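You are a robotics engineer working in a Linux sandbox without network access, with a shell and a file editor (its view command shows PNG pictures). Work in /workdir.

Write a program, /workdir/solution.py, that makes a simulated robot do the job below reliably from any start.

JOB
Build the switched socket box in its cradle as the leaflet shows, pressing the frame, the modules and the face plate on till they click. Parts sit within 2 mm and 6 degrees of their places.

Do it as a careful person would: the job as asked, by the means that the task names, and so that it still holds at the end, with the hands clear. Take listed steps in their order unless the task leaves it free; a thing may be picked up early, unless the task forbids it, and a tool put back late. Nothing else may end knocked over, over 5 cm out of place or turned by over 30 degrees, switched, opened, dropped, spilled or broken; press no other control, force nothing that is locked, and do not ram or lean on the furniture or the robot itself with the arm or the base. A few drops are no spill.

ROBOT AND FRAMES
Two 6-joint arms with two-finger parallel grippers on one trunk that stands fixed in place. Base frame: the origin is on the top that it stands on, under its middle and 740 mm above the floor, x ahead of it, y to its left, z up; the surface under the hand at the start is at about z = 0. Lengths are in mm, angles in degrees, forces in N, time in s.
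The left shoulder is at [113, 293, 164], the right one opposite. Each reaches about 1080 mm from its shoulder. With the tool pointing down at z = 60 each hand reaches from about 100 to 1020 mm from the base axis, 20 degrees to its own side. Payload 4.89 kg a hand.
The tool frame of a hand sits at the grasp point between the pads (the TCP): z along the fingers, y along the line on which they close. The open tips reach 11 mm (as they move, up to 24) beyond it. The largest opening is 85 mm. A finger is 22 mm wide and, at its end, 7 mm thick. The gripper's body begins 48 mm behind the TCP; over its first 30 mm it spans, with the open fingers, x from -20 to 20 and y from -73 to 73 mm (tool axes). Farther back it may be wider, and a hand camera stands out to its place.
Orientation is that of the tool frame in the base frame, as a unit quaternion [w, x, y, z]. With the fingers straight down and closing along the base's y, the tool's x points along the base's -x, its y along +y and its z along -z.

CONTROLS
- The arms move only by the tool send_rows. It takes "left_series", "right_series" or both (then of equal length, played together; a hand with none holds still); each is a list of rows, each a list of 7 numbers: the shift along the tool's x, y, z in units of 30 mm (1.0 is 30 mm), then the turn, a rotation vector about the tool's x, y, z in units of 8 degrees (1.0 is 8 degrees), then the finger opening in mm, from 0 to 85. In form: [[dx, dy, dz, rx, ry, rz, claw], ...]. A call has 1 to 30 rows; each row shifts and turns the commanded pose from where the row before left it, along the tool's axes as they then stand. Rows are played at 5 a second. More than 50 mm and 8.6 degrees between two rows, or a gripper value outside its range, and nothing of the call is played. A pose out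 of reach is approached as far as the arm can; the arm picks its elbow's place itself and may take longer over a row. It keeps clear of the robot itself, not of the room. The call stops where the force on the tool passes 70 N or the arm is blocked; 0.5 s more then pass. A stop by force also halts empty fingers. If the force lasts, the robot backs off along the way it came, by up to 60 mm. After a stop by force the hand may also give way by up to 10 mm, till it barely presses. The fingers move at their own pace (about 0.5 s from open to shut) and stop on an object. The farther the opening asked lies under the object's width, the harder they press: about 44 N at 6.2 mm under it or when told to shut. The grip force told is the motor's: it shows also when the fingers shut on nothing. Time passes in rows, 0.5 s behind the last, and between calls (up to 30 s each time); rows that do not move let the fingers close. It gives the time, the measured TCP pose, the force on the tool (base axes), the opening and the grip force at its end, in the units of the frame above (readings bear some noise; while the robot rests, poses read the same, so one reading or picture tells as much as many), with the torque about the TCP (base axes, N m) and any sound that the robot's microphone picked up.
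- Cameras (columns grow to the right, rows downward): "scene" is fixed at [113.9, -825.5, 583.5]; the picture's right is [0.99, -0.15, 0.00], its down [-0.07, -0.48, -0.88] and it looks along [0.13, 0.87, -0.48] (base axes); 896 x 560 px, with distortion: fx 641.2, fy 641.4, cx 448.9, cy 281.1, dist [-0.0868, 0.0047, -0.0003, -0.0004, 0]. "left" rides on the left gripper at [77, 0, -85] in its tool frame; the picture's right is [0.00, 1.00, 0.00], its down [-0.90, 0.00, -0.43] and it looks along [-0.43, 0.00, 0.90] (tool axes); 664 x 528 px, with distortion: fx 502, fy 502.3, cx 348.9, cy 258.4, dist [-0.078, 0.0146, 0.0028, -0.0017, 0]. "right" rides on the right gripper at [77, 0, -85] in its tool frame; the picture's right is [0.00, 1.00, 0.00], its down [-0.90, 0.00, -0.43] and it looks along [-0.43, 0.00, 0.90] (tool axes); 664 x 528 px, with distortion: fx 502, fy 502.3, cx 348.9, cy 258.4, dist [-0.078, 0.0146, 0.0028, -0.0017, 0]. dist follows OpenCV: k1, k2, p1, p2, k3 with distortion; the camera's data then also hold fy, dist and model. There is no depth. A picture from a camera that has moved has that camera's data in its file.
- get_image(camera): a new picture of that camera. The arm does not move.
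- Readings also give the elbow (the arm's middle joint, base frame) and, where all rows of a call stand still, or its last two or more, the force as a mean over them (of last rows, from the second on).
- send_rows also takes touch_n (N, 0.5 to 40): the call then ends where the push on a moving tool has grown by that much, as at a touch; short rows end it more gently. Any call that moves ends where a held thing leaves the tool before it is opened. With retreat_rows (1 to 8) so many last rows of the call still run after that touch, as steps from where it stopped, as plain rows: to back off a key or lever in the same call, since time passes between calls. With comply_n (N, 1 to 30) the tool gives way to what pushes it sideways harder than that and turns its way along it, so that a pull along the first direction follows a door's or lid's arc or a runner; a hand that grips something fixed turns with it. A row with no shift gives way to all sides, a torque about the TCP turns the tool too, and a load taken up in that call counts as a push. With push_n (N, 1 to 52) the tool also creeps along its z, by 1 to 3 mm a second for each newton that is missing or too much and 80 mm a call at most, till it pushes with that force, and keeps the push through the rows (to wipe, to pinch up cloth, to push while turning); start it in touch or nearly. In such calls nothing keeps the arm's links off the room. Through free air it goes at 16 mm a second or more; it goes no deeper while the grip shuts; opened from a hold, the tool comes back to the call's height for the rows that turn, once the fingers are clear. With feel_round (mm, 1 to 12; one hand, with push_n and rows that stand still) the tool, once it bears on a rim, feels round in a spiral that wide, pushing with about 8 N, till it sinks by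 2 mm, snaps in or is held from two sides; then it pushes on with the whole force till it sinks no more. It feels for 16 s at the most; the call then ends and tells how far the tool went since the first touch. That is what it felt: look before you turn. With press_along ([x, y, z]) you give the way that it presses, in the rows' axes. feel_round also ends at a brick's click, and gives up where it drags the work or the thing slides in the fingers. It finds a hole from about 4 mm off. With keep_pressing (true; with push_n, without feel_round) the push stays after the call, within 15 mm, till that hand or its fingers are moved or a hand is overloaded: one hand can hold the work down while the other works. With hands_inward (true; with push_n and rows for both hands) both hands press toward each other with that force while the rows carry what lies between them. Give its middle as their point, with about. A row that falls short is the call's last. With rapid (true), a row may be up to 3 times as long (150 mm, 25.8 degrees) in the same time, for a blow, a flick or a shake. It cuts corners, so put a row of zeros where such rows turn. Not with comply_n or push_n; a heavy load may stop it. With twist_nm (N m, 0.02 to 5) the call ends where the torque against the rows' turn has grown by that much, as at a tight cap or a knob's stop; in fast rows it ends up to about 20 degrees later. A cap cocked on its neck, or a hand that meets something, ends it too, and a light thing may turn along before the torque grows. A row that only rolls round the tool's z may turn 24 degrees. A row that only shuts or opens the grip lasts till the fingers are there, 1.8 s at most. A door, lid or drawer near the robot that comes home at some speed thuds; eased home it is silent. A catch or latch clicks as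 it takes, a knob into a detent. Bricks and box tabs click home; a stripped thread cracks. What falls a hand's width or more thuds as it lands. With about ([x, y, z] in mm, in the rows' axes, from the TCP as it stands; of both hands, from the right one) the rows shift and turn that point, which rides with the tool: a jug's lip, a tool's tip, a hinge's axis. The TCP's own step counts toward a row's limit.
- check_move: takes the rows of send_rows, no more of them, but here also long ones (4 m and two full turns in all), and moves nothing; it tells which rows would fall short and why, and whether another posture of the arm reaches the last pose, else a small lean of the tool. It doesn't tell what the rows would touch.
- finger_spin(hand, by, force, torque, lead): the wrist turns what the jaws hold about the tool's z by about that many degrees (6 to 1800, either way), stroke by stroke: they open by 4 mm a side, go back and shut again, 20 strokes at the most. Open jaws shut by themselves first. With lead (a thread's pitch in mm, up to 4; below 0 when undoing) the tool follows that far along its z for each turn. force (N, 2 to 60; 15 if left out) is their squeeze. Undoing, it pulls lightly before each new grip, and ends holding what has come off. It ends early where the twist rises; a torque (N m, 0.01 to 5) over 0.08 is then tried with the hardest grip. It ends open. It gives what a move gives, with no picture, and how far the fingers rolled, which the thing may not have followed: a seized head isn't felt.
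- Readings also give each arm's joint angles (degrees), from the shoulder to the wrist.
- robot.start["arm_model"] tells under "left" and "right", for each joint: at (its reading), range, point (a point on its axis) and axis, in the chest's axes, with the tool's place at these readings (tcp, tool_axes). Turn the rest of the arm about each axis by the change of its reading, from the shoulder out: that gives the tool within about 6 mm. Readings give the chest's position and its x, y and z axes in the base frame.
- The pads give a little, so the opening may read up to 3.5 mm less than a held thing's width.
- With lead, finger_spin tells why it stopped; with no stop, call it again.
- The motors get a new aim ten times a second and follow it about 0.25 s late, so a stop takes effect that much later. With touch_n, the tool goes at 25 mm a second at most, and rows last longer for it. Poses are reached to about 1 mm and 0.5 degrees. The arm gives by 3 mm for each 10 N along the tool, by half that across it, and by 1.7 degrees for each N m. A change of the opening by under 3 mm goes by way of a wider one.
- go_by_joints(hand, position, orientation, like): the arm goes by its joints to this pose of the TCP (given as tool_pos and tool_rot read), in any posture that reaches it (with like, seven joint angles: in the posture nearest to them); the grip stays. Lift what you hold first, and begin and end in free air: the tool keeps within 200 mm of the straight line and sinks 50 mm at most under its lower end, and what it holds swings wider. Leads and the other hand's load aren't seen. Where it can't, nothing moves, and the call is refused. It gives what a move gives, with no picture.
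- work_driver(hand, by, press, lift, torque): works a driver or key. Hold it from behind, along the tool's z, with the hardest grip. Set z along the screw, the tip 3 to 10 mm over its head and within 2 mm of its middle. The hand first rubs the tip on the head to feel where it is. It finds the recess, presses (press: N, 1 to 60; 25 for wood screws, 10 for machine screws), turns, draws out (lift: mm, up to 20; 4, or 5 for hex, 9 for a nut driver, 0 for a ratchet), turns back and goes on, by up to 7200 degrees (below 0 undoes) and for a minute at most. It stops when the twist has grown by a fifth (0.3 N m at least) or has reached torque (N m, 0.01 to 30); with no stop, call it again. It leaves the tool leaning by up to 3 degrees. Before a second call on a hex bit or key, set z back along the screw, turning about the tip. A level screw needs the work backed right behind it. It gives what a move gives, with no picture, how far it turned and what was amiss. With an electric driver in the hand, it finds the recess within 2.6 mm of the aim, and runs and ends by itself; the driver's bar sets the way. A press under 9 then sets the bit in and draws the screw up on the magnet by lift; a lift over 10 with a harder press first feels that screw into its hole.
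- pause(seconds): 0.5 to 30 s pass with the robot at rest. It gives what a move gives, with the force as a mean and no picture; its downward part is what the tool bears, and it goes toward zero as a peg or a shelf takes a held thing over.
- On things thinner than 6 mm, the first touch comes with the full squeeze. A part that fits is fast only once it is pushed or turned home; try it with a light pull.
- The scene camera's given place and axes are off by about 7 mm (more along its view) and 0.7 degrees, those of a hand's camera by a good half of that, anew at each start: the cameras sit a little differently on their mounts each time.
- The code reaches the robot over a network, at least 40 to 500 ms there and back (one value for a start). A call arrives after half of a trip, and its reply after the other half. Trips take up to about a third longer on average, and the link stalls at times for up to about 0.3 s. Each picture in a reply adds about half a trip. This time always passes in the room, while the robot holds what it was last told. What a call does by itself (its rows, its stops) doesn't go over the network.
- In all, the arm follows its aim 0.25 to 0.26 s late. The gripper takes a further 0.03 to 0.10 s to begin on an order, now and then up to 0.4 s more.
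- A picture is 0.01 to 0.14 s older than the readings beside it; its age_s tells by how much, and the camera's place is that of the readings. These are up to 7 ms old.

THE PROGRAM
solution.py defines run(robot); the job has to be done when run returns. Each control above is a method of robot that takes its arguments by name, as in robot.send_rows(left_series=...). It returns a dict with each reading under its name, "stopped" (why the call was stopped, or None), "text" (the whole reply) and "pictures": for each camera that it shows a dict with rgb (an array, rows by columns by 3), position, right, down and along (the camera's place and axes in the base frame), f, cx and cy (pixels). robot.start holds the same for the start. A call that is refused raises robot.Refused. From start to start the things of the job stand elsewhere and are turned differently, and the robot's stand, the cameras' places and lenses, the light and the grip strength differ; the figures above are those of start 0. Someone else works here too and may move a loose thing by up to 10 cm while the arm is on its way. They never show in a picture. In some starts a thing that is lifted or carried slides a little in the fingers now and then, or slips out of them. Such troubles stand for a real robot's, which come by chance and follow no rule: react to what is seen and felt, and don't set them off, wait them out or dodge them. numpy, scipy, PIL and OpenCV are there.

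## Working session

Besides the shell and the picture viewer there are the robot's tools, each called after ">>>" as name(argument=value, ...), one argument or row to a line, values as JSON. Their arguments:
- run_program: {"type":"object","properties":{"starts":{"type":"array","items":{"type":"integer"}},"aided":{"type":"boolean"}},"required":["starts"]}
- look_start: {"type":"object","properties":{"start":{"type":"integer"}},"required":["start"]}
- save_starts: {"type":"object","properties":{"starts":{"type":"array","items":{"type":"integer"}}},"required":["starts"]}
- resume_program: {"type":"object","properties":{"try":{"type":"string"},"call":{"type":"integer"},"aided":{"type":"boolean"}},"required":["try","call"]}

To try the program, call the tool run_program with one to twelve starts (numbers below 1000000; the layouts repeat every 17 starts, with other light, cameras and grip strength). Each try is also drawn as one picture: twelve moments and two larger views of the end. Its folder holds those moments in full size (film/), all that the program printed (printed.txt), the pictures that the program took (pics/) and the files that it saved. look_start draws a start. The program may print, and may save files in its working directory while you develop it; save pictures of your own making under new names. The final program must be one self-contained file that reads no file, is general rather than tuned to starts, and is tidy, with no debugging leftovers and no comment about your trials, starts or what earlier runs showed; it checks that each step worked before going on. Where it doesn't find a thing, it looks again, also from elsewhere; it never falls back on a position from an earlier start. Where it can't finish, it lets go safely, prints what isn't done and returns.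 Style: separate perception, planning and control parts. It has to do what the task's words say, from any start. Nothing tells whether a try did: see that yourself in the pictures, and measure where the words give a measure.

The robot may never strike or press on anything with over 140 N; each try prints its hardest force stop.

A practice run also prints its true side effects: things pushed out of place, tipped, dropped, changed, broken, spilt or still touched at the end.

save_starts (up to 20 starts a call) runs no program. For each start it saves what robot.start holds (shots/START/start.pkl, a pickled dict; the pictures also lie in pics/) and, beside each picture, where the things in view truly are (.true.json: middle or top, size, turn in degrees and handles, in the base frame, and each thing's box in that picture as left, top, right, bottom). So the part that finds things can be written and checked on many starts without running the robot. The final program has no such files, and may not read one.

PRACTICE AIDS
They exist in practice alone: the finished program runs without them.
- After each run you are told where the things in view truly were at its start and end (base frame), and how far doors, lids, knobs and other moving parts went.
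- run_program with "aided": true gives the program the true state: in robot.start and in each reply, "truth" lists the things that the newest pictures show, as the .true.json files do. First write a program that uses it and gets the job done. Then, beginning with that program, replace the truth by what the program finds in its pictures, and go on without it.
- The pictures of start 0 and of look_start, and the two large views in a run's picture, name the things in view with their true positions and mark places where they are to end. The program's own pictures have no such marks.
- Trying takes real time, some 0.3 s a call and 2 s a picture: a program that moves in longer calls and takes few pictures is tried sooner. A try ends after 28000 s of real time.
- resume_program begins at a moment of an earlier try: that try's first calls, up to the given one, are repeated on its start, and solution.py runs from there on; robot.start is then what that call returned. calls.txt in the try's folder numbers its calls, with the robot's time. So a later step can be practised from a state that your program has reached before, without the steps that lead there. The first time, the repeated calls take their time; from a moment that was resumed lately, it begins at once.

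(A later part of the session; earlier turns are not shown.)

```bash
cd /workdir/dev; sed -n 82,102p src/22_colour.py; cat src/25_bench.py; cat src/30_kin.py
```

```text
        return (materials * height + rows) * width + columns

    def at(self, materials, pixels):
        return self.odds.take(self.index(materials, pixels))


def poses_around(pivot, vectors):
    """The pivot's pose after each of many shifts and turns along its own axes."""
    moves = np.tile(np.eye(4), (len(vectors), 1, 1))
    moves[:, :3, :3], moves[:, :3, 3] = Rotation.from_rotvec(vectors[:, 3:], degrees=True).as_matrix(), vectors[:, :3]
    return pivot @ moves


def fit_colours(evidences, shape, placed, sigmas, frame=None, rounds=7):
    """The pose, within about these sigmas along the given frame's axes, at which a shape covers its colours best."""
    random = np.random.default_rng(0)
    pivot = pose(None if frame is None else frame[:3, :3], apply(placed, shape.middle))
    points, areas, materials = shape.sample(600)
    points, areas = apply(placed, points), areas @ placed[:3, :3].T
    shown = []
    for evidence in evidences:


# ======================================================================================
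# Perception: what is known about the bench
# ======================================================================================

AS_SEEN = np.array([2.0, 2.0, 0.7, 0.7, 0.7, 3.0])
AS_TAKEN = np.array([1.2, 1.2, 0.5, 0.4, 0.5, 0.7])
STILL_IN_FINGERS = np.array([0.15, 0.15, 0.1, 0.1, 0.2, 0.1])
SLID_IN_FINGERS = np.array([3.0, 0.7, 3.0, 0.7, 6.0, 0.7])
SLIDES = [(0.0, 0.0, 0.0), (0.0, 3.0, 0.0), (0.0, 6.0, 0.0), (3.0, 0.0, 0.0), (-3.0, 0.0, 0.0), (0.0, 1.5, 8.0), (0.0, 1.5, -8.0)]
SHELL_PLAY = np.array([1.5, 1.5, 0.2, 0.05, 0.05, 0.7])
BOARD_PUSHED = np.array([8.0, 8.0, 0.2, 0.05, 0.05, 3.0])
NEAR_SEAT = np.array([1.5, 1.5, 2.0, 3.0, 3.0, 3.0])
OVER_SEAT = np.array([2.0, 2.0, 3.5, 7.0, 7.0, 4.0])
CLEAR_EDGES = 0.45
SEATED, ENTERED, ASTRAY = range(3)
TRUNK = [((0.0, 0.0, 0.0), (0.0, 0.0, 45.0), 55.0),
         ((48.0, 0.0, 90.0), (-80.0, 0.0, 90.0), 36.0),
         ((0.0, 0.0, 50.0), (-200.0, 0.0, 1000.0), 30.0)]


@dataclass
class Hold:
    """A part in the fingers: its pose in the tool frame and its width between the pads."""
    kind: Kind
    pose: np.ndarray
    width: float
    seen: bool = False


def same_place(first, second):
    """Whether two sightings exclude each other. A small part that is clearly seen may lie within a big one."""
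    small, big = sorted(part.kind.shape.half.max() for part in (first, second))
    if big > 2.5 * small and min(first.edges, second.edges) > CLEAR_EDGES:
        return False
    return any(np.all(np.abs(apply(inverse(one.pose), other.middle) - one.kind.shape.middle) < one.kind.shape.half + 5.0)
               for one, other in ((first, second), (second, first)))


class Bench:
    """Where the fixed things stand, how far the steps are, where the loose parts lie, where some were lost and where none is."""

    def __init__(self, feet):
        self.shell = self.board_turn = self.leaflet = None
        self.located = False
        self.begun, self.done = set(), set()
        self.loose, self.hints, self.dismissed = [], [], []
        columns = TRUNK + [((*foot[:2], 0.0), (*foot[:2], 200.0), 85.0) for foot in feet]
        self.robot = Shape([(np.vstack([disc(x, y, radius, (max(z - radius / 2, 0.0), z + radius / 2)) for x, y, z in ends]), UNKNOWN)
                            for *ends, radius in columns])

    @property
    def board(self):
        return None if self.board_turn is None else on_board(self.shell) @ self.board_turn

    @property
    def box(self):
        return box_shape(tuple(sorted(self.done)))

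    def kinds_left(self):
        return list(dict.fromkeys(kind for step, (kind, _) in enumerate(LEAFLET_STEPS) if step not in self.done))

    def seat(self, step):
        return self.shell @ LEAFLET_STEPS[step][1]

    def surroundings(self):
        things = [(BOARD, self.board), (self.robot, np.eye(4)), (LEAFLET, self.leaflet)]
        return [(shape, placed) for shape, placed in things if placed is not None]

    def scene(self):
        """Everything but the loose parts, as shapes with their poses."""
        return self.surroundings() + ([] if self.shell is None else [(self.box, self.shell)])

    def full_scene(self, but=None, edges=CLEAR_EDGES):
        """The scene together with those loose parts that were seen clearly enough."""
        return self.scene() + [(part.kind.shape, part.pose) for part in self.loose if part is not but and part.edges > edges]

    def on_table(self, spot):
        before_leaflet = self.leaflet is None or apply(inverse(self.leaflet), spot)[0] < 170.0
        return spot[0] > -70.0 and abs(spot[1]) < 650.0 and before_leaflet

    def forget(self, part):
        self.loose = [other for other in self.loose if not same_place(other, part)]

    def note(self, part):
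        """Enters a loose part, in the place of whatever was thought to lie there."""
        part.failures = max(other.failures for other in self.loose + [part] if same_place(other, part))
        self.forget(part)
        self.loose.append(part)

    def on_box(self, part):
        return bool(np.all(np.abs(apply(inverse(self.shell), part.middle)[:2]) < SHELL.shape.half[:2] + 8.0))

    def likeliest(self, kind):
        """The most promising loose part of a kind; failing that, a module that lies so that its kind is hard to tell."""
        shown = [part for part in self.loose if part.share > 0.4]
        parts = ([part for part in shown if part.kind is kind]
                 or [part for part in shown if kind in MODULES and part.kind in MODULES and part.tilt > 45.0])
        return max(parts, key=lambda part: part.clarity + 0.2 * (part.tilt < 45.0) + self.on_box(part) - part.failures, default=None)

    def plausible(self, part):
        """Whether a sighting is worth keeping. An unclear one is not where a close look has shown no part."""
        doubtful = part.edges < CLEAR_EDGES and any(np.linalg.norm(part.middle - spot) < 35.0 for spot in self.dismissed)
        return part.middle[2] < 80.0 and not doubtful

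    def take_in(self, view):
        """Brings the list of loose parts up to date with a view."""
        evidence = Evidence(view, self.scene())
        for part in self.loose:
            if view.inside(view.project(part.middle)):
                colours, share = agreement(evidence, part.kind.shape, part.pose)
                if share > 0.5 and colours < -0.1:
                    self.forget(part)
        for part in find_parts(view, self.scene(), self.kinds_left(), self.on_table):
            rivals = [other for other in self.loose if same_place(other, part) and other.kind in self.kinds_left()]
            if self.plausible(part) and all(part.clarity > other.clarity for other in rivals):
                self.note(part)

    def examine(self, views, part):
        """Replaces a sighting by what close views show at its place."""
        for view in views:
            self.take_in(view)
        self.forget(part)
        seen = scrutinise([Evidence(view, self.full_scene()) for view in views], part.middle, self.kinds_left())
        if seen is not None and seen.edges > 0.4 and seen.colours > 0.1:
            self.note(replace(seen, inspected=True, failures=part.failures))
            return
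        self.dismissed.append(part.middle)
        if part.edges > CLEAR_EDGES:
            self.hints.append(part.middle)

    def track_part(self, view, part):
        """Corrects a loose part's pose by a view; tells whether it still lies there."""
        seen = measure([Evidence(view, self.full_scene(part))], part.kind, part.pose, AS_SEEN)
        if seen.colours > 0.1 and seen.edges > 0.4:
            part.pose = seen.pose
        return part.pose is seen.pose

    def track_shell(self, view, others=()):
        """Follows the shell within its play in the cradle, or a small push of the board; tells whether it was seen."""
        scene = [*self.surroundings(), *others]
        placed, edges = fit_edges([view], self.box, self.shell, scene, on_board(self.shell), SHELL_PLAY)
        if edges < CLEAR_EDGES:
            rough = fit_colours([Evidence(view, scene)], self.box, on_board(self.shell), BOARD_PUSHED)
            pushed = fit_edges([view], self.box, rough, scene, on_board(rough), SHELL_PLAY)
            placed, edges = max((placed, edges), pushed, key=lambda fit: fit[1])
        if edges > 0.33:
            self.shell = placed
        return edges > 0.33

    def track_hold(self, view, hold):
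        """Follows how a part sits in the fingers: as it was taken or last seen, unless it has clearly slid."""
        shape, scene, expected = hold.kind.shape, self.scene(), view.tool @ hold.pose
        sigmas, reaches = (STILL_IN_FINGERS, (2.0, 1.5)) if hold.seen else (AS_TAKEN, (6.0, 4.0, 2.5, 1.5))
        placed, edges = fit_edges([view], shape, expected, scene, expected, sigmas, reaches, view.tool)
        pads = view.tool @ shift(z=tip_depth(hold.width) - 4.0)
        starts = [pads @ shift(x, 0.0, z) @ turn("y", pitch) @ inverse(pads) @ expected for x, z, pitch in SLIDES]
        slid, quality = max((fit_edges([view], shape, start, scene, expected, SLID_IN_FINGERS, (7.0, 3.0, 1.5), view.tool)
                             for start in starts), key=lambda fit: fit[1])
        if quality > edges + 0.12:
            placed, edges = slid, quality
        if edges > 0.3:
            hold.pose, hold.seen = inverse(view.tool) @ placed, True

    def state_of(self, views, step):
        """Whether the views show a step's part in its seat, on its way into it, or not there."""
        kind, seat = LEAFLET_STEPS[step][0], self.seat(step)
        scene = self.surroundings() + [(box_shape(tuple(sorted(self.done - {step}))), self.shell)]
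        evidences = [Evidence(view, scene) for view in views]
        seen = measure(evidences, kind, seat, NEAR_SEAT)
        for share in (0.25, 0.6, 0.9):
            higher = measure(evidences, kind, shift(z=share * kind.lead_in) @ seat, OVER_SEAT)
            seen = higher if higher.merit > seen.merit + 0.05 else seen
        offset = untwist(inverse(seat @ shift(*kind.shape.middle)) @ seen.pose @ shift(*kind.shape.middle))
        sideways, tilt = np.hypot(*offset[:2]), np.hypot(*offset[3:5])
        if seen.colours < -0.1 or seen.edges < 0.3 or sideways > 3.0 or tilt > 15.0 or abs(offset[5]) > 7.0:
            return ASTRAY
        return SEATED if np.linalg.norm(offset[:3]) < 1.9 and offset[2] < 1.2 and tilt < 4.5 else ENTERED


# ======================================================================================
# Planning: the arms' reach and clearance
# ======================================================================================

TRAVEL_HEIGHT = 44.0
BETWEEN_ARMS = 16.0


def tip_depth(opening):
    """How far the finger tips reach beyond the tool's grasp point."""
    return float(np.interp(opening, (0, 10, 20, 30, 40, 50, 60, 70, 85), (24.1, 24.3, 24.0, 23.4, 22.4, 20.9, 18.8, 16.1, 10.5)))


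def beads(capsules, spacing=30.0):
    """Spheres (x, y, z, radius) strung along capsules (start, end, radius)."""
    rows = []
    for start, end, radius in capsules:
        start, end = np.asarray(start, float), np.asarray(end, float)
        shares = np.linspace(0.0, 1.0, int(np.linalg.norm(end - start) / spacing) + 2)[:, None]
        rows.append(np.c_[start + shares * (end - start), np.full(len(shares), radius)])
    return np.vstack(rows)


def sphere_gap(first, second):
    return float((cdist(first[:, :3], second[:, :3]) - first[:, 3:] - second[:, 3]).min())


def carried(frame, spheres):
    return np.c_[apply(frame, spheres[:, :3]), spheres[:, 3]]


def lowest(frame, spheres):
    return (apply(frame, spheres[:, :3])[:, 2] - spheres[:, 3]).min()


@lru_cache(maxsize=64)
def finger_spheres(opening):
    """The two fingers in the tool frame."""
    rows = []
    for x, rise in itertools.product((-8.0, -4.0, 0.0, 4.0, 8.0), (3.0, 7.0, 11.0, 16.0, 22.0, 28.0, 34.0)):
        rows.append((x, 3.2, rise, 3.2))
    for x, rise in itertools.product((-4.0, 0.0, 4.0), (8.5, 13.0, 18.0, 24.0, 30.0)):
        rows.append((x, 11.0, rise, 4.0))
    for x in (-10.0, 0.0, 10.0):
        rows += [(x, 11.0, 44.0, 10.0), (x, 22.0, 54.0, 10.0)]
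    finger = np.array(rows)
    finger[:, 1] += opening / 2
    finger[:, 2] = tip_depth(opening) - finger[:, 2]
    return np.vstack([finger, finger * (1, -1, 1, 1)])


HAND_SPHERES = beads([((0, -54, -62), (0, 54, -62), 21.0), ((0, 0, -95), (0, 0, -140), 42.0),
                      ((77, -6, -96), (77, 6, -96), 24.0), ((40, 0, -125), (85, 0, -108), 20.0),
                      ((-55, 0, -110), (-55, 0, -125), 25.0)], 15.0)


def hand_spheres(tool, opening):
    return carried(tool, np.vstack([finger_spheres(opening), HAND_SPHERES]))


class Kinematics:
    """One six-joint arm with the elbow up and the wrist over the tool, worked out as if it were the right one."""

    LIMITS = np.array([[-165.0, 165.0], [-70.0, 100.0], [12.0, 155.0], [-60.0, 265.0], [25.0, 155.0], [-170.0, 170.0]])

    def __init__(self, model, chest):
        self.mirror = np.diag([1.0, -np.sign(model["point"][0][1]), 1.0, 1.0])
        points = apply(self.mirror, np.array(model["point"]) + chest)
        tcp = apply(self.mirror, np.array(model["tcp"]) + chest)
        self.base = points[0]
        across = unit(points[1] - self.base)
        self.shoulder_offset, self.elbow_offset, self.wrist_offset = ((points[i] - self.base) @ across for i in (1, 3, 6))
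        self.upper_arm = np.linalg.norm(np.cross(points[3] - points[1], across))
        self.forearm = np.linalg.norm(points[4] - points[3])
        fingers = unit(tcp - points[6])
        self.wrist = np.linalg.norm(np.cross(points[6] - points[5], fingers))
        self.hand = (tcp - points[5]) @ fingers
        self.foot = apply(self.mirror, self.base)
        side, inner = self.shoulder_offset, self.elbow_offset
        links = [((0, 0, 0, -self.base[2]), (0, 0, 0, 0), 78.0, 7),
                 ((0, 0, 0, 0), (0, 0, side + 15, 0), 68.0, 6),
                 ((0, 0, side, 0), (1, 0, side, 0), 52.0, 13),
                 ((1, 0, side + 15, 0), (1, 0, inner, 0), 62.0, 6),
                 ((1, 0, inner, 0), (2, 0, inner, 0), 44.0, 13),
                 ((2, 0, inner - 20, 0), (2, 0, self.wrist_offset, 0), 45.0, 6),
                 ((3, -self.wrist - 20, 0, 0), (3, 0, 0, 0), 45.0, 5),
                 ((3, 0, 0, 20), (3, 0, 0, -100), 45.0, 5)]
        ends = np.array([end for link in links for end in link[:2]], float)
        self.link_frames, self.link_ends = ends[:, 0].astype(int), np.c_[ends[:, 1:], np.ones(len(ends))]
        self.link_index = np.repeat(np.arange(len(links)), [link[3] for link in links])
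        self.link_radii = np.array([link[2] for link in links])[self.link_index]
        shares = np.concatenate([np.linspace(0.0, 1.0, link[3]) for link in links])[:, None]
        picks = np.eye(len(ends))
        self.link_weights = (1.0 - shares) * picks[2 * self.link_index] + shares * picks[2 * self.link_index + 1]

    def joints(self, tool):
        """The joint angles that reach a pose, or None."""
        tool = self.mirror @ tool @ self.mirror
        centre = tool[:3, 3] - self.hand * tool[:3, 2] - self.base
        radius = np.hypot(*centre[:2])
        if radius < self.wrist_offset + 20.0:
            return None
        pan = heading(centre) - np.degrees(np.arcsin(self.wrist_offset / radius))
        local = turn("z", -pan)[:3, :3]
        axes, centre = local @ tool[:3, :3], local @ centre
        link = unit(np.cross(axes[:, 2], (0.0, 1.0, 0.0)))
        out, _, high = centre - self.wrist * link
        cosine = (out ** 2 + high ** 2 - self.upper_arm ** 2 - self.forearm ** 2) / (2 * self.upper_arm * self.forearm)
        if abs(cosine) > 1.0:
            return None
        elbow = np.arccos(cosine)
        lift = np.arctan2(out, high) - np.arctan2(self.forearm * np.sin(elbow), self.upper_arm + self.forearm * cosine)
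        pitch = np.arctan2(-link[2], link[0])
        angles = np.r_[pan, np.degrees([lift, elbow, lift + elbow - pitch, np.arccos(axes[1, 2]),
                                        np.arctan2(link @ axes[:, 1], -link @ axes[:, 0])])]
        inside = np.all(angles >= self.LIMITS[:, 0]) and np.all(angles <= self.LIMITS[:, 1])
        return angles if inside else None

    def forward(self, angles):
        """The tool's pose and spheres along the links at these joint angles."""
        pan, lift, elbow, wrist, tilt, roll = angles
        base = shift(*self.base) @ turn("z", pan)
        upper = base @ turn("y", lift) @ shift(z=self.upper_arm)
        fore = upper @ turn("y", elbow) @ shift(z=self.forearm)
        centre = fore @ turn("y", -wrist) @ shift(self.wrist, self.wrist_offset) @ turn("x", 90.0 - tilt)
        tool = centre @ turn("z", -roll) @ TOOL_DOWN @ shift(z=self.hand)
        frames = self.mirror @ np.array([base, upper, fore, centre])
        ends = np.einsum("nij,nj->ni", frames[self.link_frames], self.link_ends)[:, :3]
        return self.mirror @ tool @ self.mirror, np.c_[self.link_weights @ ends, self.link_radii]


@dataclass
class Block:
    """A box that the hands must keep out of."""
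    pose: np.ndarray
    half: np.ndarray
    owner: object = None


def blocks_of(shape, placed, owner=None):
    spans = [(points.min(axis=0), points.max(axis=0)) for points, _ in shape.solids]
    return [Block(placed @ shift(*(low + high) / 2), (high - low) / 2, owner) for low, high in spans]


def bench_blocks(bench):
    """The obstacles on the bench. What lies behind the leaflet, or far out before it is found, counts as a wall."""
    if bench.leaflet is None:
        return [Block(shift(1100.0), np.array([500.0, 2000.0, 2000.0])), Block(shift(880.0), np.array([500.0, 2000.0, 270.0]))]
    blocks = [Block(shift(apply(bench.leaflet, (190.0, 0.0, 0.0))[0] + 500.0), np.array([500.0, 2000.0, 2000.0])),
              Block(bench.leaflet @ turn("y", 35.0) @ shift(58.0, 0.0, 160.0), np.array([60.0, 218.0, 165.0]))]
    for shape, placed in ((BOARD, bench.board), (bench.box, bench.shell)):
        blocks += [] if placed is None else blocks_of(shape, placed)
    for step in bench.begun - bench.done:
        kind = LEAFLET_STEPS[step][0]
        blocks.append(Block(bench.seat(step) @ shift(*kind.shape.middle), kind.shape.half + kind.lead_in * UP))
    return blocks + [block for part in bench.loose for block in blocks_of(part.kind.shape, part.pose, part)]


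class Space:
    """What one arm has to keep clear of: the table, blocks on it, the trunk and the other arm."""

    def __init__(self, kinematics, blocks, robot_spheres):
        self.kinematics = kinematics
        self.blocks = blocks
        self.robot_spheres = robot_spheres
        self.frames = np.array([inverse(block.pose) for block in blocks]).reshape(-1, 4, 4)
        self.halves = np.array([block.half for block in blocks]).reshape(-1, 3)

    def without(self, owner):
        return Space(self.kinematics, [block for block in self.blocks if block.owner is not owner], self.robot_spheres)

    def room(self, spheres):
        """The least distance of spheres from the table and the blocks, up to 40 mm."""
        least = min((spheres[:, 2] - spheres[:, 3]).min(), 40.0)
        middle = spheres[:, :3].mean(axis=0)
        extent = (np.linalg.norm(spheres[:, :3] - middle, axis=1) + spheres[:, 3]).max()
        near = (np.abs(self.frames[:, :3, :3] @ middle + self.frames[:, :3, 3]) - self.halves).max(axis=1) < extent + 40.0
        if near.any():
            local = spheres[:, :3] @ self.frames[near, :3, :3].transpose(0, 2, 1) + self.frames[near, None, :3, 3]
            outside = np.abs(local) - self.halves[near, None]
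            distances = np.linalg.norm(np.maximum(outside, 0.0), axis=2) + np.minimum(outside.max(axis=2), 0.0)
            least = min(least, (distances - spheres[:, 3]).min())
        return float(least)

    def finger_room(self, tool, opening):
        return self.room(carried(tool, finger_spheres(opening)))

    def arm_room(self, tool, opening):
        """The least distance of the hand's body and the wrist from the bench, and of the arm from the robot; below 0 if out of reach."""
        angles = self.kinematics.joints(tool)
        if angles is None:
            return -100.0
        links, index = self.kinematics.forward(angles)[1], self.kinematics.link_index
        body = np.vstack([carried(tool, HAND_SPHERES), links[index >= 5]])
        hand = np.vstack([body, carried(tool, finger_spheres(opening)[::3])])
        return min(self.room(body), sphere_gap(np.vstack([hand, links[index >= 2]]), self.robot_spheres),
                   sphere_gap(hand, links[index < 3]) - BETWEEN_ARMS)

    def allows(self, tool, opening, load=None, margin=6.0):
        """Whether the arm, the fingers and a load (spheres in the tool frame) keep a margin at a pose."""
        if self.arm_room(tool, opening) < min(margin, 6.0) or self.finger_room(tool, opening) < margin:
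            return False
        return load is None or self.room(carried(tool, load)) >= margin


def subdivide(waypoints, step, angle):
    """The poses after the first, with more put in so that none lies farther than a step from the last."""
    path = []
    for start, end in zip(waypoints, waypoints[1:]):
        distance, turning = gap(start, end)
        count = int(np.ceil(max(distance / step, turning / angle) - 1e-6))
        path += [blend(start, end, (i + 1) / count) for i in range(count)]
    return path


def crossing(kinematics, start, end, around):
    """Poses from start to end, straight or around the arm's foot, turning the way that the joints allow."""
    first, last = kinematics.joints(start), kinematics.joints(end)
    if first is None or last is None:
        return None
    count = int(np.ceil(max(gap(start, end)[0] / 40.0, np.abs(last - first).max() / 7.0, 1.0)))
    ends = [tool[:3, 3] - kinematics.foot for tool in (start, end)]
    path = []
    for share in np.linspace(0.0, 1.0, count + 1):
        offset = ends[0] + share * (ends[1] - ends[0])
        if around:
            radius = np.interp(share, (0, 1), [np.hypot(*point[:2]) for point in ends])
            bearing = np.radians(np.interp(share, (0, 1), [heading(point) for point in ends]))
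            offset[:2] = radius * np.cos(bearing), radius * np.sin(bearing)
        path.append(pose(kinematics.forward(first + share * (last - first))[0][:3, :3], kinematics.foot + offset))
    return path


def drawn_in(kinematics, tool):
    """The pose at the same height and bearing, close to the arm's foot, with the fingers straight down."""
    offset = (tool[:3, 3] - kinematics.foot) * (1.0, 1.0, 0.0)
    upright = turned_in_place(tool, swing(tool[:3, 2], -UP))
    return shift(*(unit(offset) * 330.0 - offset)) @ upright


def routes(space, start, goal, opening, load=None, margin=8.0):
    """Free ways from start to goal, the lowest first: up, across and down."""
    kinematics = space.kinematics

    def free(path):
        stages = subdivide(path, 12.0 if min(tool[2, 3] for tool in path) < 140.0 else 30.0, 8.0)
        middle = [tool for tool in stages if min(gap(tool, start)[0], gap(tool, goal)[0]) > 14.0]
        return all(space.allows(tool, opening, load, margin) for i in (3, 1, 2, 0) for tool in middle[i::4])

    hanging = hand_spheres(np.eye(4), opening) if load is None else np.vstack([hand_spheres(np.eye(4), opening), load])
    low = max(min(start[2, 3], goal[2, 3]), *(tool[2, 3] - lowest(tool, hanging) + TRAVEL_HEIGHT + margin for tool in (start, goal)))
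    for inward, rise, around in itertools.product((False, True), (0.0, 20.0, 45.0, 90.0, 150.0, 230.0), (False, True)):
        lifted = [shift(z=max(low + rise - tool[2, 3], 0.0)) @ tool for tool in (start, goal)]
        ends = [drawn_in(kinematics, tool) for tool in lifted] if inward else lifted
        across = crossing(kinematics, *ends, around)
        if across is not None and min(lowest(tool, hanging) for tool in across) > TRAVEL_HEIGHT:
            stretches = [across, [start, lifted[0], ends[0]], [ends[1], lifted[1], goal]]
            if all(free(stretch) for stretch in stretches):
                yield stretches[1] + across + stretches[2]


def viewpoint(target, distance, yaw, lean, mount):
    """The tool pose whose camera looks at a point, leaning from straight down toward the heading yaw."""
    camera = turn("z", yaw) @ turn("y", angle_between(mount[:3, 2], UP) - lean) @ TOOL_DOWN @ mount
    return pose(camera[:3, :3], np.asarray(target) - distance * camera[:3, 2]) @ inverse(mount)


def viewpoints(space, scene, target, distance, leans, mount, near, yaws=range(0, 360, 15)):
    """Free tool poses with a clear sight of a point, by the order of the leans and then by the wrist's way from a pose."""
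    here = space.kinematics.joints(near)
    for lean in leans:
        tools = [viewpoint(target, distance, yaw, lean, mount) for yaw in yaws]
        angles = [space.kinematics.joints(tool) for tool in tools]
        ways = [np.inf if end is None else np.abs(end - (end if here is None else here)).sum() for end in angles]
        for tool in (tools[i] for i in np.argsort(ways)):
            camera = tool @ mount
            if space.allows(tool, 85.0, margin=9.0) and cast(scene, camera[:3, 3], camera[None, :3, 2])[0][0] > distance - 45.0:
                yield tool
```

```bash
cd /workdir/dev; cat src/35_grasp.py src/40_control.py
```

```text
# ======================================================================================
# Planning: grasps and places
# ======================================================================================

APPROACH = 26.0
RELEASE_GAP = 8.0


@dataclass
class Grasp:
    """A way to take hold of a part."""
    pose: np.ndarray            # the tool's pose in the part's frame
    width: float                # the part's width between the pads
    gape: float = 0.0           # the opening on the way to it
    flip: float = 0.0           # the turn about its own z with which the part is to go into its seat
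    rest: np.ndarray = None     # or the way in which it is to be laid down


def load_spheres(hold):
    shape = hold.kind.shape
    points = apply(hold.pose, np.vstack([shape.sample(60)[0], box(*zip(shape.low, shape.high))]))
    return np.c_[points, np.full(len(points), 1.0)]


def can_work(space, tool, openings, room):
    """Whether the hand can come to a pose along its z and has this much room there at each of these openings."""
    for back in (0.0, 12.0, APPROACH, 45.0):
        stage = tool @ shift(z=-back)
        if space.arm_room(stage, max(openings)) < (6.5 if back >= APPROACH else 3.0):
            return False
        if min(space.finger_room(stage, opening) for opening in openings) < room:
            return False
    return True


def with_gape(space, placed, grasp):
    """The grasp with the widest opening that has room round a part at a pose, or None."""
    for extra in (14.0, 7.0):
        if can_work(space, placed @ grasp.pose, (grasp.width, grasp.width + extra), 0.7):
            return replace(grasp, gape=grasp.width + extra)
    return None


def joint_way(space, start, end):
    angles = [space.kinematics.joints(tool) for tool in (start, end)]
    return np.inf if angles[1] is None else 0.0 if angles[0] is None else float(np.abs(angles[1] - angles[0]).sum())


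def fitting_grasps(space, part, step, seat, near):
    """Grasps by which a part can be picked up and put into a step's seat, the best first."""
    kind, space = part.kind, space.without(part)
    width, top = 2 * kind.grip_zone[:, 1].max(), kind.grip_zone[:, 2].max()
    outward = np.sign(LEAFLET_STEPS[step][1][0, 3])
    slides = [2.5 * outward] if kind in MODULES else [0.0, 0.3 * kind.shape.half[0], -0.3 * kind.shape.half[0]]
    for slide, tilt in itertools.product(slides, (0.0, 10.0, -10.0)):
        options = []
        for hand_flip, flip in itertools.product((0.0, 180.0), repeat=2):
            rise = top - kind.grip_depth + 11.0 * np.sin(np.radians(abs(tilt)))
            in_seat = shift(slide, 0.0, rise) @ turn("y", tilt) @ turn("z", hand_flip) @ TOOL_DOWN @ shift(z=-tip_depth(width))
            grasp = Grasp(turn("z", flip) @ in_seat, width, flip=flip)
            pick, place = part.pose @ grasp.pose, seat @ in_seat
            cost = joint_way(space, near, pick) + joint_way(space, pick, place) + 200.0 * (outward * in_seat[0, 0] > 0.0)
            options.append((cost, place, grasp))
        for _, place, grasp in sorted(options, key=lambda option: option[0]):
            if can_work(space, place, (width, width + RELEASE_GAP), 0.0) and (grasp := with_gape(space, part.pose, grasp)):
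                yield grasp


def pressing_poses(space, step, seat, near):
    """The tool's poses with the finger tips on a step's part in its seat."""
    kind = LEAFLET_STEPS[step][0]
    top = shift(z=kind.grip_zone[:, 2].max())
    tools = [seat @ top @ turn("z", flip) @ TOOL_DOWN @ shift(z=-tip_depth(kind.press_opening)) for flip in (0.0, 180.0)]
    tools = [tool for tool in tools if space.arm_room(tool, kind.press_opening) > 3.0]
    return sorted(tools, key=lambda tool: joint_way(space, near, tool))


def rolls(kind, placed):
    """The axes across which a part can be held, each with a way to lay it down as it lies or nearer to upright, the best first."""
    options = []
    for axis, rest in itertools.product((1, 0, 2), kind.ways_to_lie):
        level = abs(placed[2, axis]) < 0.6 and abs(rest[2, axis]) < 0.15
        farthest = 125.0 if rest[2, 2] > placed[2, 2] + 0.5 else 60.0
        if level and kind.shape.half[axis] < 35.0 and angle_between(rest[2, :3], placed[2, :3]) < farthest:
            options.append((axis, rest))
    return sorted(options, key=lambda option: -round(option[1][2, 2]))


def pinches(shape, axes):
    """Places for the finger tips in a frame whose y is the closing line, with the width held and the area touched at each."""
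    points, areas, materials = shape.skin
    points, areas = apply(inverse(axes), points), areas @ axes[:3, 1]
    nearest = points[np.abs(points[:, 0]) < 15.0, 2].min()
    tips = np.array([(x, 0.0, nearest + depth) for x in range(-12, 13, 3) for depth in range(3, 23)])
    reaches, touched = [], []
    for sign in (1.0, -1.0):
        face = sign * areas > 0.1
        inside = np.minimum(11.0 - np.abs(points[face, 0] - tips[:, :1]), tips[:, 2:] - points[face, 2])
        heights = np.where(inside > -2.0, sign * points[face, 1], -100.0)
        reaches.append(heights.max(axis=1))
        worth = np.where(materials[face] == RED, -1000.0, sign * areas[face])
        touched.append(((inside > 0.0) & (heights > reaches[-1][:, None] - 0.4)) @ worth)
    tips[:, 1] = (reaches[0] - reaches[1]) / 2
    return tips, reaches[0] + reaches[1], np.minimum(*touched)


def grasps_across(kind, placed, axis, rest):
    """Grasps across one of a part's axes that keep the hand off the surface as it lies now and as it is to lie, firmest first."""
    direction, options = np.eye(3)[axis], []
    lying = [shift(z=-apply(placed, kind.shape.corners)[:, 2].min()) @ placed, rest]
    downs = [unit(-way[2, :3] * (1.0 - direction)) for way in lying]
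    for tilt in np.arange(-56.0, 57.0, 7.0):
        along = twist(np.r_[0.0, 0.0, 0.0, tilt * direction])[:3, :3] @ unit(downs[0] + downs[1])
        if max(angle_between(along, down) for down in downs) > 67.0:
            continue
        axes = pose(np.array([np.cross(direction, along), direction, along]).T, kind.shape.middle)
        tips, widths, areas = pinches(kind.shape, axes)
        corners = np.array([apply(way @ axes, tips + (x, 0.0, 0.0))[:, 2] for way in lying for x in (-11.0, 11.0)])
        usable = (areas > 10.0) & (corners.min(axis=0) > 1.3)
        for slide in np.unique(tips[:, 0]):
            for i, flip in itertools.product(np.flatnonzero(usable & (tips[:, 0] == slide))[::-4], (0.0, 180.0)):
                tool = axes @ shift(*tips[i]) @ turn("z", flip) @ shift(z=-tip_depth(widths[i]))
                if min(lowest(way @ tool, HAND_SPHERES) for way in lying) > 6.0:
                    merit = 50.0 * np.log(min(areas[i], 200.0)) - abs(tilt) - abs(slide)
                    options.append((merit, Grasp(tool, round(widths[i], 1), rest=rest)))
    return [grasp for _, grasp in sorted(options, key=lambda option: -option[0])]


def free_spots(bench, kind, near):
    """Level places with room for a part and the fingers; first those close to the box, on the side of a point."""
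    cell, scene = 5.0, bench.full_scene(edges=0.0)
    ground = np.dstack(np.meshgrid(np.arange(-10.0, 520.0, cell), np.arange(-480.0, 481.0, cell)))
    levels = level_under(scene, ground.reshape(-1, 2)).reshape(ground.shape[:2]).astype(np.float32)
    reach = cv2.getStructuringElement(cv2.MORPH_ELLIPSE, (2 * int((np.hypot(*kind.shape.half[:2]) + 25.0) / cell) + 1,) * 2)
    highest = cv2.dilate(levels, reach, borderValue=100.0)
    free = (highest - cv2.erode(levels, reach) < 1.0) & (highest < BOARD_THICKNESS + 2.0) & (np.linalg.norm(ground, axis=2) > 160.0)
    spots = np.dstack([ground, levels])[::6, ::6][free[::6, ::6]]
    return spots[np.argsort(np.linalg.norm(spots - (near + 2.0 * bench.shell[:3, 3]) / 3.0, axis=1))]


def resting_places(space, spots, hold, rest, tool):
    """Poses at free spots in which a part held like this can be laid down and be taken up again, the nearest first."""
    next_grasps = [grasp for roll in rolls(hold.kind, rest)[:1] for grasp in grasps_across(hold.kind, rest, *roll)[:16]]
    for spot in spots[:25]:
        places = [shift(*spot) @ turn("z", yaw) @ rest for yaw in range(0, 360, 20)]
        for place in sorted(places, key=lambda place: joint_way(space, tool, place @ inverse(hold.pose))):
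            if can_work(space, shift(z=2.0) @ place @ inverse(hold.pose), (hold.width, hold.width + 2 * RELEASE_GAP), 0.5):
                if any(with_gape(space, place, grasp) for grasp in next_grasps):
                    yield place


def rolling_grasps(space, bench, part):
    """Grasps by which a part can be moved to a free spot and, if it does not stand, be rolled nearer to upright."""
    space, spots = space.without(part), free_spots(bench, part.kind, part.middle)
    for axis, rest in rolls(part.kind, part.pose):
        roomy = (with_gape(space, part.pose, grasp) for grasp in grasps_across(part.kind, part.pose, axis, rest))
        for grasp in itertools.islice(filter(None, roomy), 12):
            hold = Hold(part.kind, inverse(grasp.pose), grasp.width)
            if next(resting_places(space, spots, hold, rest, part.pose @ grasp.pose), None) is not None:
                yield grasp


# ======================================================================================
# Control: one arm
# ======================================================================================

class Setback(Exception):
    """Something went wrong that may be tried again."""


class Arm:
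    """One arm: keeps track of its aim and its readings, moves it and takes its pictures."""

    def __init__(self, robot, side):
        self.robot, self.side = robot, side
        self.kinematics = Kinematics(robot.start["arm_model"][side], np.array(robot.start["chest position"]))
        self.snaps = 0
        self.read(robot.start)
        self.aim, self.claw = self.tool, 85.0
        self.mount, self.calibrated = inverse(self.tool) @ stated_pose(robot.start["pictures"][side]), False

    def read(self, reply):
        w, x, y, z = reply[self.side + "_tool_rot"]
        self.tool = pose(Rotation.from_quat((x, y, z, w)).as_matrix(), reply[self.side + "_tool_pos"])
        self.joints = np.delete(reply[self.side + "_joint angles"], 2)
        self.opening = reply[self.side + "_opening"]
        self.force = np.array(reply[self.side + "_contact_force"])
        self.stopped = reply["stopped"]
        self.snaps += any("snap" in line or "click" in line for line in reply["text"].splitlines() if line.startswith("heard"))

    def rows(self, path):
        steps = [untwist(inverse(start) @ end) for start, end in zip([self.aim] + path, path)]
        return [[*map(float, step[:3] / 30.0), *map(float, step[3:] / 8.0), float(self.claw)] for step in steps]

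    def follow(self, waypoints, step=45.0, rest=1, **options):
        """Moves through the waypoints and rests some rows; tells whether the last one was reached."""
        path = subdivide([self.aim, *waypoints], step, 8.0)
        path += [(path or [self.aim])[-1]] * rest
        for first in range(0, len(path), 30):
            stretch = path[first:first + 30]
            self.read(self.robot.send_rows(**{self.side + "_series": self.rows(stretch)}, **options))
            distance, angle = gap(self.tool, stretch[-1])
            if self.stopped or distance > 14.0 or angle > 4.0:
                nearest = min([self.aim] + subdivide([self.aim] + stretch, 0.5, 0.5), key=lambda aim: sum(gap(aim, self.tool)))
                self.aim = nearest if gap(nearest, self.tool)[0] < 4.0 else self.tool
                return False
            self.aim = stretch[-1]
        return True

    def go(self, goal, **options):
        """Moves straight to a pose by the way that the readings show to be left."""
        return self.follow([goal @ inverse(self.tool) @ self.aim], **options)

    def settle(self, goal, slack=0.55, **options):
        """Moves straight to a pose and corrects till the hand stands there; tells whether nothing stopped it."""
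        for _ in range(4):
            if np.all(np.abs(untwist(inverse(goal) @ self.tool)) < slack * np.array([1.0, 1.0, 1.4, 0.7, 0.7, 0.7])):
                break
            if not self.go(goal, **options):
                return False
        return True

    def lift(self, height, **options):
        return self.follow([shift(z=height) @ self.aim], **options)

    def go_back(self, waypoints):
        """Returns to the first of the waypoints from where the hand was stopped between them."""
        path = subdivide(waypoints, 20.0, 4.0)
        reached = min(range(len(path)), key=lambda i: sum(gap(path[i], self.tool)), default=0)
        self.follow(path[:reached][::-1] + waypoints[:1])

    def feel_for_opening(self):
        """Presses down lightly and feels round in a small spiral till the held part sinks in."""
        rows, down = self.rows([self.aim] * 5), [*map(float, -self.aim[2, :3])]
        self.read(self.robot.send_rows(**{self.side + "_series": rows}, push_n=10.0, feel_round=2.5, press_along=down))
        self.aim = self.tool

    def can_follow(self, waypoints):
        """Asks the robot whether it can go through the waypoints."""
        path = subdivide([self.aim, *waypoints], 200.0, 30.0) or [self.aim]
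        path = [path[i] for i in np.linspace(0, len(path) - 1, min(len(path), 30)).round().astype(int)]
        return "fall short" not in self.robot.check_move(**{self.side + "_series": self.rows(path)})["text"]

    def set_claw(self, opening):
        self.claw = float(np.clip(opening, 0.0, 85.0))
        self.follow([], rest=3)

    def look(self):
        return View(self.robot.get_image(camera=self.side)["pictures"][self.side], self.tool, self.mount, self.opening)
```

```bash
cd /workdir/dev; cat src/45_hands.py src/50_job.py
```

```text
# ======================================================================================
# Control: both hands and what they can do
# ======================================================================================

PARKED = np.array([-120.0, -5.0, 90.0, 85.0, 90.0, -30.0])
ALONG_PADS = np.array([1.0, 0.0, 1.0, 0.0, 1.0, 0.0])
SQUEEZE = 12.0
HOVER = 22.0
GUARD = {"step": 5.0, "touch_n": 6.0}


class Hands:
    """Both arms, of which one works while the other waits out of its way."""

    def __init__(self, robot):
        self.arm, self.other = Arm(robot, "left"), Arm(robot, "right")
        self.bench = Bench([arm.kinematics.foot for arm in (self.arm, self.other)])
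        self.hold = None

    def space(self, arm=None):
        """The space of the working arm, or that of the other one once they have changed over."""
        arm = arm or self.arm
        idle, joints = (self.other, self.other.joints) if arm is self.arm else (self.arm, PARKED)
        tool, links = idle.kinematics.forward(joints)
        spheres = np.vstack([links, hand_spheres(tool, 85.0)[::4]]) + (0.0, 0.0, 0.0, BETWEEN_ARMS)
        return Space(arm.kinematics, bench_blocks(self.bench), np.vstack([beads(TRUNK), spheres]))

    def outline(self, opening):
        """The fingers' opening and the load that a move has to leave room for."""
        return (opening, None) if self.hold is None else (self.hold.width, load_spheres(self.hold))

    def grips(self):
        return self.hold is not None and abs(self.arm.opening - self.hold.width) < 3.6

    def check_hold(self):
        if self.hold is not None and not self.grips():
            raise Setback(f"the {self.hold.kind.name} has slipped out of the fingers")

    def travel(self, goal, opening=85.0, onward=()):
        """Takes the hand to a pose through free air, if it could go on from there through more poses; tells whether it got there."""
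        arm = self.arm
        if gap(arm.aim, arm.tool)[0] > 2.5:
            arm.aim = arm.tool
        if self.hold is None:
            arm.claw = opening
        for path in itertools.islice(routes(self.space(), arm.aim, goal, *self.outline(opening)), 4):
            if arm.can_follow([*path, *onward]):
                if arm.follow(path, step=45.0 if self.hold is None else 30.0):
                    return True
                self.check_hold()
                arm.go_back(path)
                break
        return False

    def approach(self, goal, way, short, opening=85.0):
        """Takes the hand toward a pose in close quarters, at last gently along a direction, and stops short; tells if there was a way."""
        space = self.space()
        stages = [shift(*(-back * way)) @ goal for back in short + np.arange(0.0, 90.0, 8.0)]
        entry = next((stage for stage in stages if space.allows(stage, *self.outline(opening), margin=9.0)), None)
        if entry is None or not self.travel(entry, opening, [goal]):
            return False
        if not (self.arm.settle(entry, 3.0) and self.arm.settle(stages[0], 2.0, **GUARD)):
            self.check_hold()
            raise Setback("the hand met something on its way in")
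        return True

    def rise(self):
        """Lifts the hand out of close quarters, or else draws it back, till the fingers have room to open."""
        arm, space = self.arm, self.space()
        outlines = [self.outline(opening) for opening in (round(arm.opening), 85.0)]
        moves = (shift(*(distance * way)) for way in (UP, -arm.tool[:3, 2]) for distance in np.arange(0.0, 100.0, 8.0))
        clear = (move for move in moves if all(space.allows(move @ arm.tool, *outline, margin=12.0) for outline in outlines))
        move = next(clear, shift(z=60.0))
        if move[:3, 3].any() and not arm.follow([move @ arm.aim], step=10.0) and self.hold is not None:
            self.check_hold()
            raise Setback(f"the {self.hold.kind.name} did not come along")

    def draw_in(self):
        """Takes both hands up and back from wherever they start, and parks one."""
        for arm in (self.arm, self.other):
            raised = shift(z=max(390.0 - arm.aim[2, 3], 0.0)) @ arm.aim
            arm.follow([raised, drawn_in(arm.kinematics, raised)])
        self.change_over()

    def change_over(self):
        """Parks the working arm and takes the other."""
        if not self.travel(self.arm.kinematics.forward(PARKED)[0]):
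            raise Setback("the arm found no way to its parking place")
        self.arm, self.other = self.other, self.arm

    def look_at(self, target, distance, leans, yaws=range(0, 360, 15)):
        """A view of a point from a distance, or None if the hand has no place for it."""
        tools = viewpoints(self.space(), self.bench.scene(), target, distance, leans, self.arm.mount, self.arm.tool, yaws)
        return self.arm.look() if any(map(self.travel, itertools.islice(tools, 5))) else None

    def look_around(self, target, distance):
        """Up to two views of a point from different sides."""
        first = self.look_at(target, distance, (30.0, 15.0, 45.0))
        if first is None:
            return []
        yaw = heading(first.pose[:3, 2])
        second = (self.look_at(target, distance, (40.0, 25.0), yaw + np.array([-110.0, -90.0, -70.0, 70.0, 90.0, 110.0]))
                  or self.look_at(target, distance + 30.0, (45.0, 5.0), yaw + np.array([-45.0, -20.0, 0.0, 20.0, 45.0])))
        return [first] if second is None else [first, second]

    def watch_hold(self):
        """Measures how the part sits in the fingers now, and gives the view."""
        self.check_hold()
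        view = self.arm.look()
        self.bench.track_hold(view, self.hold)
        return view

    def pick(self, part, grasp):
        """Picks a part up; tells whether there was a way to it."""
        arm, goal = self.arm, part.pose @ grasp.pose
        if not self.approach(goal, goal[:3, 2], APPROACH, grasp.gape):
            return False
        part.inspected = False
        if not self.bench.track_part(arm.look(), part):
            raise Setback(f"the {part.kind.name} no longer lies where it was seen")
        goal = part.pose @ grasp.pose
        if not (arm.settle(goal @ shift(z=-APPROACH), 1.2, **GUARD) and arm.settle(goal, 0.7, **GUARD)):
            raise Setback(f"the fingers met something at the {part.kind.name}")
        miss = twist(untwist(inverse(arm.tool) @ goal) * ALONG_PADS)
        arm.set_claw(grasp.width - SQUEEZE)
        if abs(arm.opening - grasp.width) > 3.0:
            arm.set_claw(grasp.gape)
            raise Setback(f"the fingers did not close on the {part.kind.name}")
        self.hold = Hold(part.kind, miss @ inverse(grasp.pose) @ turn("z", grasp.flip), grasp.width)
        self.bench.forget(part)
        self.rise()
        self.watch_hold()
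        return True

    def let_go(self, clearance):
        """Opens the fingers by a clearance and lifts them away."""
        self.arm.set_claw(self.hold.width + clearance)
        self.hold = None
        self.rise()

    def lay_down(self, rest):
        """Lays the held part on a free spot in one of its ways of lying."""
        arm, hold = self.arm, self.hold
        spots = free_spots(self.bench, hold.kind, (arm.tool @ hold.pose)[:3, 3])
        for place in itertools.islice(resting_places(self.space(), spots, hold, rest, arm.tool), 12):
            if self.approach(place @ inverse(hold.pose), -UP, 12.0):
                self.watch_hold()
                arm.lift(-20.0, step=1.5, touch_n=3.0)
                self.bench.note(Sighting(hold.kind, place, 0.5, 0.5, 1.0, 0.0))
                return self.let_go(2 * RELEASE_GAP)
        raise Setback(f"there is no place to lay the {hold.kind.name}")

    def over_seat(self, step, height):
        """The tool's pose with the held part at a height over a step's seat."""
        return self.bench.seat(step) @ shift(z=height) @ inverse(self.hold.pose)

    def height_over_seat(self, step):
        return self.arm.tool[2, 3] - self.over_seat(step, 0.0)[2, 3]

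    def line_up(self, step, height):
        """Brings the held part to a height over its seat and corrects by sight till it stands there."""
        arm = self.arm
        for _ in range(3):
            free = arm.settle(self.over_seat(step, height), 1.0, **GUARD)
            if not free:
                self.check_hold()
                arm.lift(4.0)
            self.watch_box()
            if free and gap(self.over_seat(step, height), arm.tool)[0] < 2.0:
                break
        if not arm.settle(self.over_seat(step, height), **GUARD):
            self.check_hold()
            raise Setback(f"something is in the way of the {self.hold.kind.name}")

    def watch_box(self):
        """Measures both the held part and the box under it."""
        view = self.watch_hold()
        if not self.bench.track_shell(view, [(self.hold.kind.shape, view.tool @ self.hold.pose)]):
            self.bench.located = False
            raise Setback("the box no longer stands where it was")

    def insert(self, step):
        """Puts the held part into a step's seat and presses it on; tells whether it clicked."""
        arm, kind, snaps = self.arm, self.hold.kind, self.arm.snaps

        def entered():
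            return arm.snaps > snaps or self.height_over_seat(step) < kind.entered

        if not self.approach(self.over_seat(step, 0.0), -UP, kind.lead_in + HOVER):
            raise Setback(f"there is no way to the box with the {kind.name}")
        self.bench.begun.add(step)
        self.watch_box()
        for attempt in range(4):
            self.line_up(step, kind.lead_in + 3.5)
            arm.lift(-kind.lead_in - 8.0, step=2.0, touch_n=5.0)
            if attempt and not entered():
                self.check_hold()
                arm.feel_for_opening()
            if entered():
                break
            self.check_hold()
            arm.lift(kind.lead_in + 3.5 - self.height_over_seat(step), step=4.0)
        else:
            raise Setback(f"the {kind.name} does not go into its place")
        if kind.snaps and self.grips():
            arm.lift(-7.0 - self.height_over_seat(step), step=1.5, touch_n=16.0)
        self.let_go(RELEASE_GAP)
        return arm.snaps > snaps

    def press(self, step):
        """Presses a part that lies in its place home with the finger tips; tells whether it clicked or went all the way."""
        arm, kind, snaps = self.arm, LEAFLET_STEPS[step][0], self.arm.snaps
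        for goal in pressing_poses(self.space(), step, self.bench.seat(step), arm.tool):
            if self.approach(goal, -UP, kind.lead_in + 6.0, kind.press_opening):
                arm.settle(shift(z=kind.lead_in + 6.0) @ goal, 0.8, **GUARD)
                touched = not arm.go(shift(z=-12.0) @ goal, step=1.5, touch_n=26.0 if kind.snaps else 8.0)
                home = arm.snaps > snaps or touched and abs(arm.tool[2, 3] - goal[2, 3]) < 1.2
                self.rise()
                return home
        raise Setback(f"there is no way to press on the {kind.name}")

    def come_free(self):
        """Gets the hand empty and into free air, whatever went before; gives the spot over which a part was lost, if one was."""
        lost = None
        if self.hold is not None and not self.grips():
            lost, self.hold = apply(self.arm.tool @ self.hold.pose, self.hold.kind.shape.middle) * (1.0, 1.0, 0.0), None
            self.bench.hints.append(lost)
        self.rise()
        if self.hold is not None:
            placed = self.watch_hold().tool @ self.hold.pose
            self.lay_down(min(self.hold.kind.ways_to_lie, key=lambda rest: angle_between(rest[2, :3], placed[2, :3])))
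        return lost

    def withdraw(self):
        """Sets down what may still be held, right where it is, and takes the hand away from the work."""
        if self.grips():
            self.arm.lift(-self.arm.tool[2, 3], step=5.0, touch_n=3.0)
            self.let_go(RELEASE_GAP)
        self.hold = None
        self.rise()
        if not self.travel(drawn_in(self.arm.kinematics, shift(z=300.0 - self.arm.aim[2, 3]) @ self.arm.aim)):
            self.arm.lift(max(200.0 - self.arm.aim[2, 3], 0.0))


# ======================================================================================
# The job
# ======================================================================================

CLOSE = 190.0
OVERVIEW = [((x, y, 0.0), 430.0) for x, ys in ((370.0, (0.0, 280.0)), (140.0, (280.0, 0.0, -280.0)), (370.0, (-280.0,))) for y in ys]
COMBING = [((x, side * y, 0.0), 310.0) for x, side in ((440.0, 1.0), (250.0, -1.0), (60.0, 1.0)) for y in np.arange(-450.0, 451.0, 180.0)]
CALIBRATION_VIEWS = [(0.0, 25.0), (0.0, 0.0), (75.0, 25.0), (75.0, 45.0), (-75.0, 25.0), (-75.0, 45.0)]
SETBACKS_PER_STEP = 12
VAIN_SEARCHES = 4


class Job:
    """Works through the leaflet's steps. After a setback it takes the work up again where it stands."""

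    def __init__(self, robot):
        self.hands = Hands(robot)
        self.bench = self.hands.bench
        self.started = False
        self.missed, self.vain_searches = [], 0

    def next_step(self):
        return next((step for step in range(len(LEAFLET_STEPS)) if step not in self.bench.done), None)

    def proceed(self):
        if not self.started:
            self.hands.draw_in()
            self.started = True
        lost = self.hands.come_free()
        if lost is not None and self.next_step() not in self.bench.begun:
            self.seek(self.bench.take_in, [(lost, 300.0)])
        if not self.bench.located:
            self.get_bearings()
        self.calibrate_once()
        while (step := self.next_step()) is not None:
            if step in self.bench.begun:
                self.secure(step)
            elif LEAFLET_STEPS[step][0] is not FRAME or self.inner_parts_in_place(step):
                self.fetch(step)
                if self.hands.insert(step):
                    self.bench.done.add(step)

    def seek(self, find, spots):
        """Looks at one spot after the other till a view shows what is sought."""
        for target, distance in spots:
            view = self.hands.look_at(target, distance, (10.0, 25.0), (0.0,)) or self.hands.look_at(target, distance, (10.0, 25.0, 40.0))
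            if view is not None and (found := find(view)) is not None:
                return found
        return None

    def get_bearings(self):
        """Finds the leaflet, the shell and the loose parts."""
        bench = self.bench
        if bench.leaflet is None:
            bench.leaflet = self.seek(find_leaflet, [((440.0, y, 0.0), 480.0) for y in (0.0, 180.0, -180.0)])
        shell = self.seek(lambda view: find_box(view, bench.box), [((280.0, 0.0, 0.0), 380.0)] + OVERVIEW)
        if shell is None:
            raise Setback("the back shell is not to be seen")
        bench.shell, bench.board_turn = shell, None
        views = self.calibrate([shell, shell @ turn("z", 180.0)])
        bench.board_turn, bench.located = board_turn(views, bench.shell), True
        self.seek(bench.take_in, OVERVIEW)

    def calibrate(self, candidates):
        """Finds the shell's exact pose and the working camera's place on its mount from views all round it."""
        arm, bench = self.hands.arm, self.bench
        target = apply(candidates[0], SHELL.shape.middle)
        views = [self.hands.look_at(target, 205.0, (lean,), (yaw, yaw - 15.0, yaw + 15.0)) for yaw, lean in CALIBRATION_VIEWS]
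        views = [view for view in views if view is not None]
        surveyed = survey_box(views, bench.box, candidates, bench.surroundings(), arm.mount)
        if surveyed is None:
            raise Setback("the back shell could not be measured")
        (arm.mount, bench.shell), arm.calibrated = surveyed, True
        return views

    def calibrate_once(self):
        if not self.hands.arm.calibrated:
            self.calibrate([self.bench.shell])

    def change_over(self):
        self.hands.change_over()
        self.calibrate_once()

    def inspect(self, part):
        """Takes a close look at a part, with the other hand if need be."""
        distance = CLOSE + 0.5 * part.kind.shape.half[0]
        views = self.hands.look_around(part.middle, distance)
        if not views:
            self.change_over()
            views = self.hands.look_around(part.middle, distance) or self.hands.look_around(part.middle, distance + 100.0)
        self.bench.examine(views, part)

    def locate(self, kind):
        """A part of a kind, or a lying module that may be one, as it is seen from close by."""
        bench = self.bench
        for _ in range(10):
            spots = [(hint, 300.0) for hint in bench.hints[:-4:-1]] + OVERVIEW + COMBING
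            part = bench.likeliest(kind) or self.seek(lambda view: bench.take_in(view) or bench.likeliest(kind), spots)
            if part is None:
                self.vain_searches += 1
                bench.dismissed.clear()
                self.change_over()
                break
            if part.inspected:
                return part
            self.inspect(part)
        raise Setback(f"no {kind.name} is to be found")

    def fetch(self, step):
        """Gets a step's part into a hand, after turning it upright or moving it to a free spot if it has to be."""
        hands, kind = self.hands, LEAFLET_STEPS[step][0]
        for _ in range(5):
            part = self.locate(kind)
            if part.kind is kind and part.tilt < 42.0:
                if self.pick(part, lambda arm: fitting_grasps(hands.space(arm), part, step, self.bench.seat(step), arm.tool)):
                    return
            grasp = self.pick(part, lambda arm: rolling_grasps(hands.space(arm), self.bench, part))
            if grasp is None:
                part.inspected, part.failures, self.missed = False, part.failures + 1, []
                raise Setback(f"there is no way to take hold of the {part.kind.name}")
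            hands.lay_down(grasp.rest)
        raise Setback(f"the {kind.name} does not come to stand upright")

    def pick(self, part, grasps_of):
        """Picks a part up by the first grasp that either hand can get to and that has not failed before; gives that grasp, or None."""
        for arm in (self.hands.arm, self.hands.other):
            untried = (grasp for grasp in grasps_of(arm)
                       if not any(by is arm and max(gap(tool, part.pose @ grasp.pose)) < 5.0 for by, tool in self.missed))
            for grasp in itertools.islice(untried, 8):
                if arm is not self.hands.arm:
                    self.change_over()
                self.missed.append((arm, part.pose @ grasp.pose))
                if self.hands.pick(part, grasp):
                    self.missed = []
                    return grasp
        return None

    def box_views(self, step):
        views = self.hands.look_around(apply(self.bench.seat(step), LEAFLET_STEPS[step][0].shape.middle), CLOSE)
        if not views:
            raise Setback("there is no place from which to look at the box")
        self.bench.located = any(self.bench.track_shell(view) for view in reversed(views))
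        if not self.bench.located:
            raise Setback("the box no longer stands where it was")
        return views

    def secure(self, step):
        """Looks whether a step's part lies in its place and presses it home if it is not yet."""
        bench, kind = self.bench, LEAFLET_STEPS[step][0]
        views = self.box_views(step)
        state = bench.state_of(views, step)
        if state == ENTERED or state == SEATED and kind.snaps:
            home = self.hands.press(step)
            views = self.box_views(step)
            state = SEATED if home and kind.snaps else bench.state_of(views, step)
            if state == SEATED and kind.snaps and not home:
                raise Setback(f"the {kind.name} has not clicked")
        if state == SEATED:
            bench.done.add(step)
            return
        bench.begun.discard(step)
        for view in views:
            bench.take_in(view)
        raise Setback(f"the {kind.name} is not in its place")

    def inner_parts_in_place(self, step):
        """Checks the parts that the frame is to cover; those that have come out of place count as not done."""
        views = self.box_views(step)
        self.bench.done -= {earlier for earlier in range(step) if self.bench.state_of(views, earlier) != SEATED}
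        return self.next_step() == step


def run(robot):
    job, setbacks = Job(robot), [0] * len(LEAFLET_STEPS)
    while (step := job.next_step()) is not None and setbacks[step] < SETBACKS_PER_STEP and job.vain_searches < VAIN_SEARCHES:
        try:
            job.proceed()
        except (Setback, robot.Refused) as setback:
            print(f"Setback: {setback}.")
            setbacks[job.next_step() or 0] += 1
    try:
        job.hands.withdraw()
    except (Setback, robot.Refused) as setback:
        print(f"The hand is not clear: {setback}.")
    missing = [kind.name for step, (kind, _) in enumerate(LEAFLET_STEPS) if step not in job.bench.done]
    print("Not fitted: " + ", ".join(missing) + "." if missing else "The socket box is built.")
```

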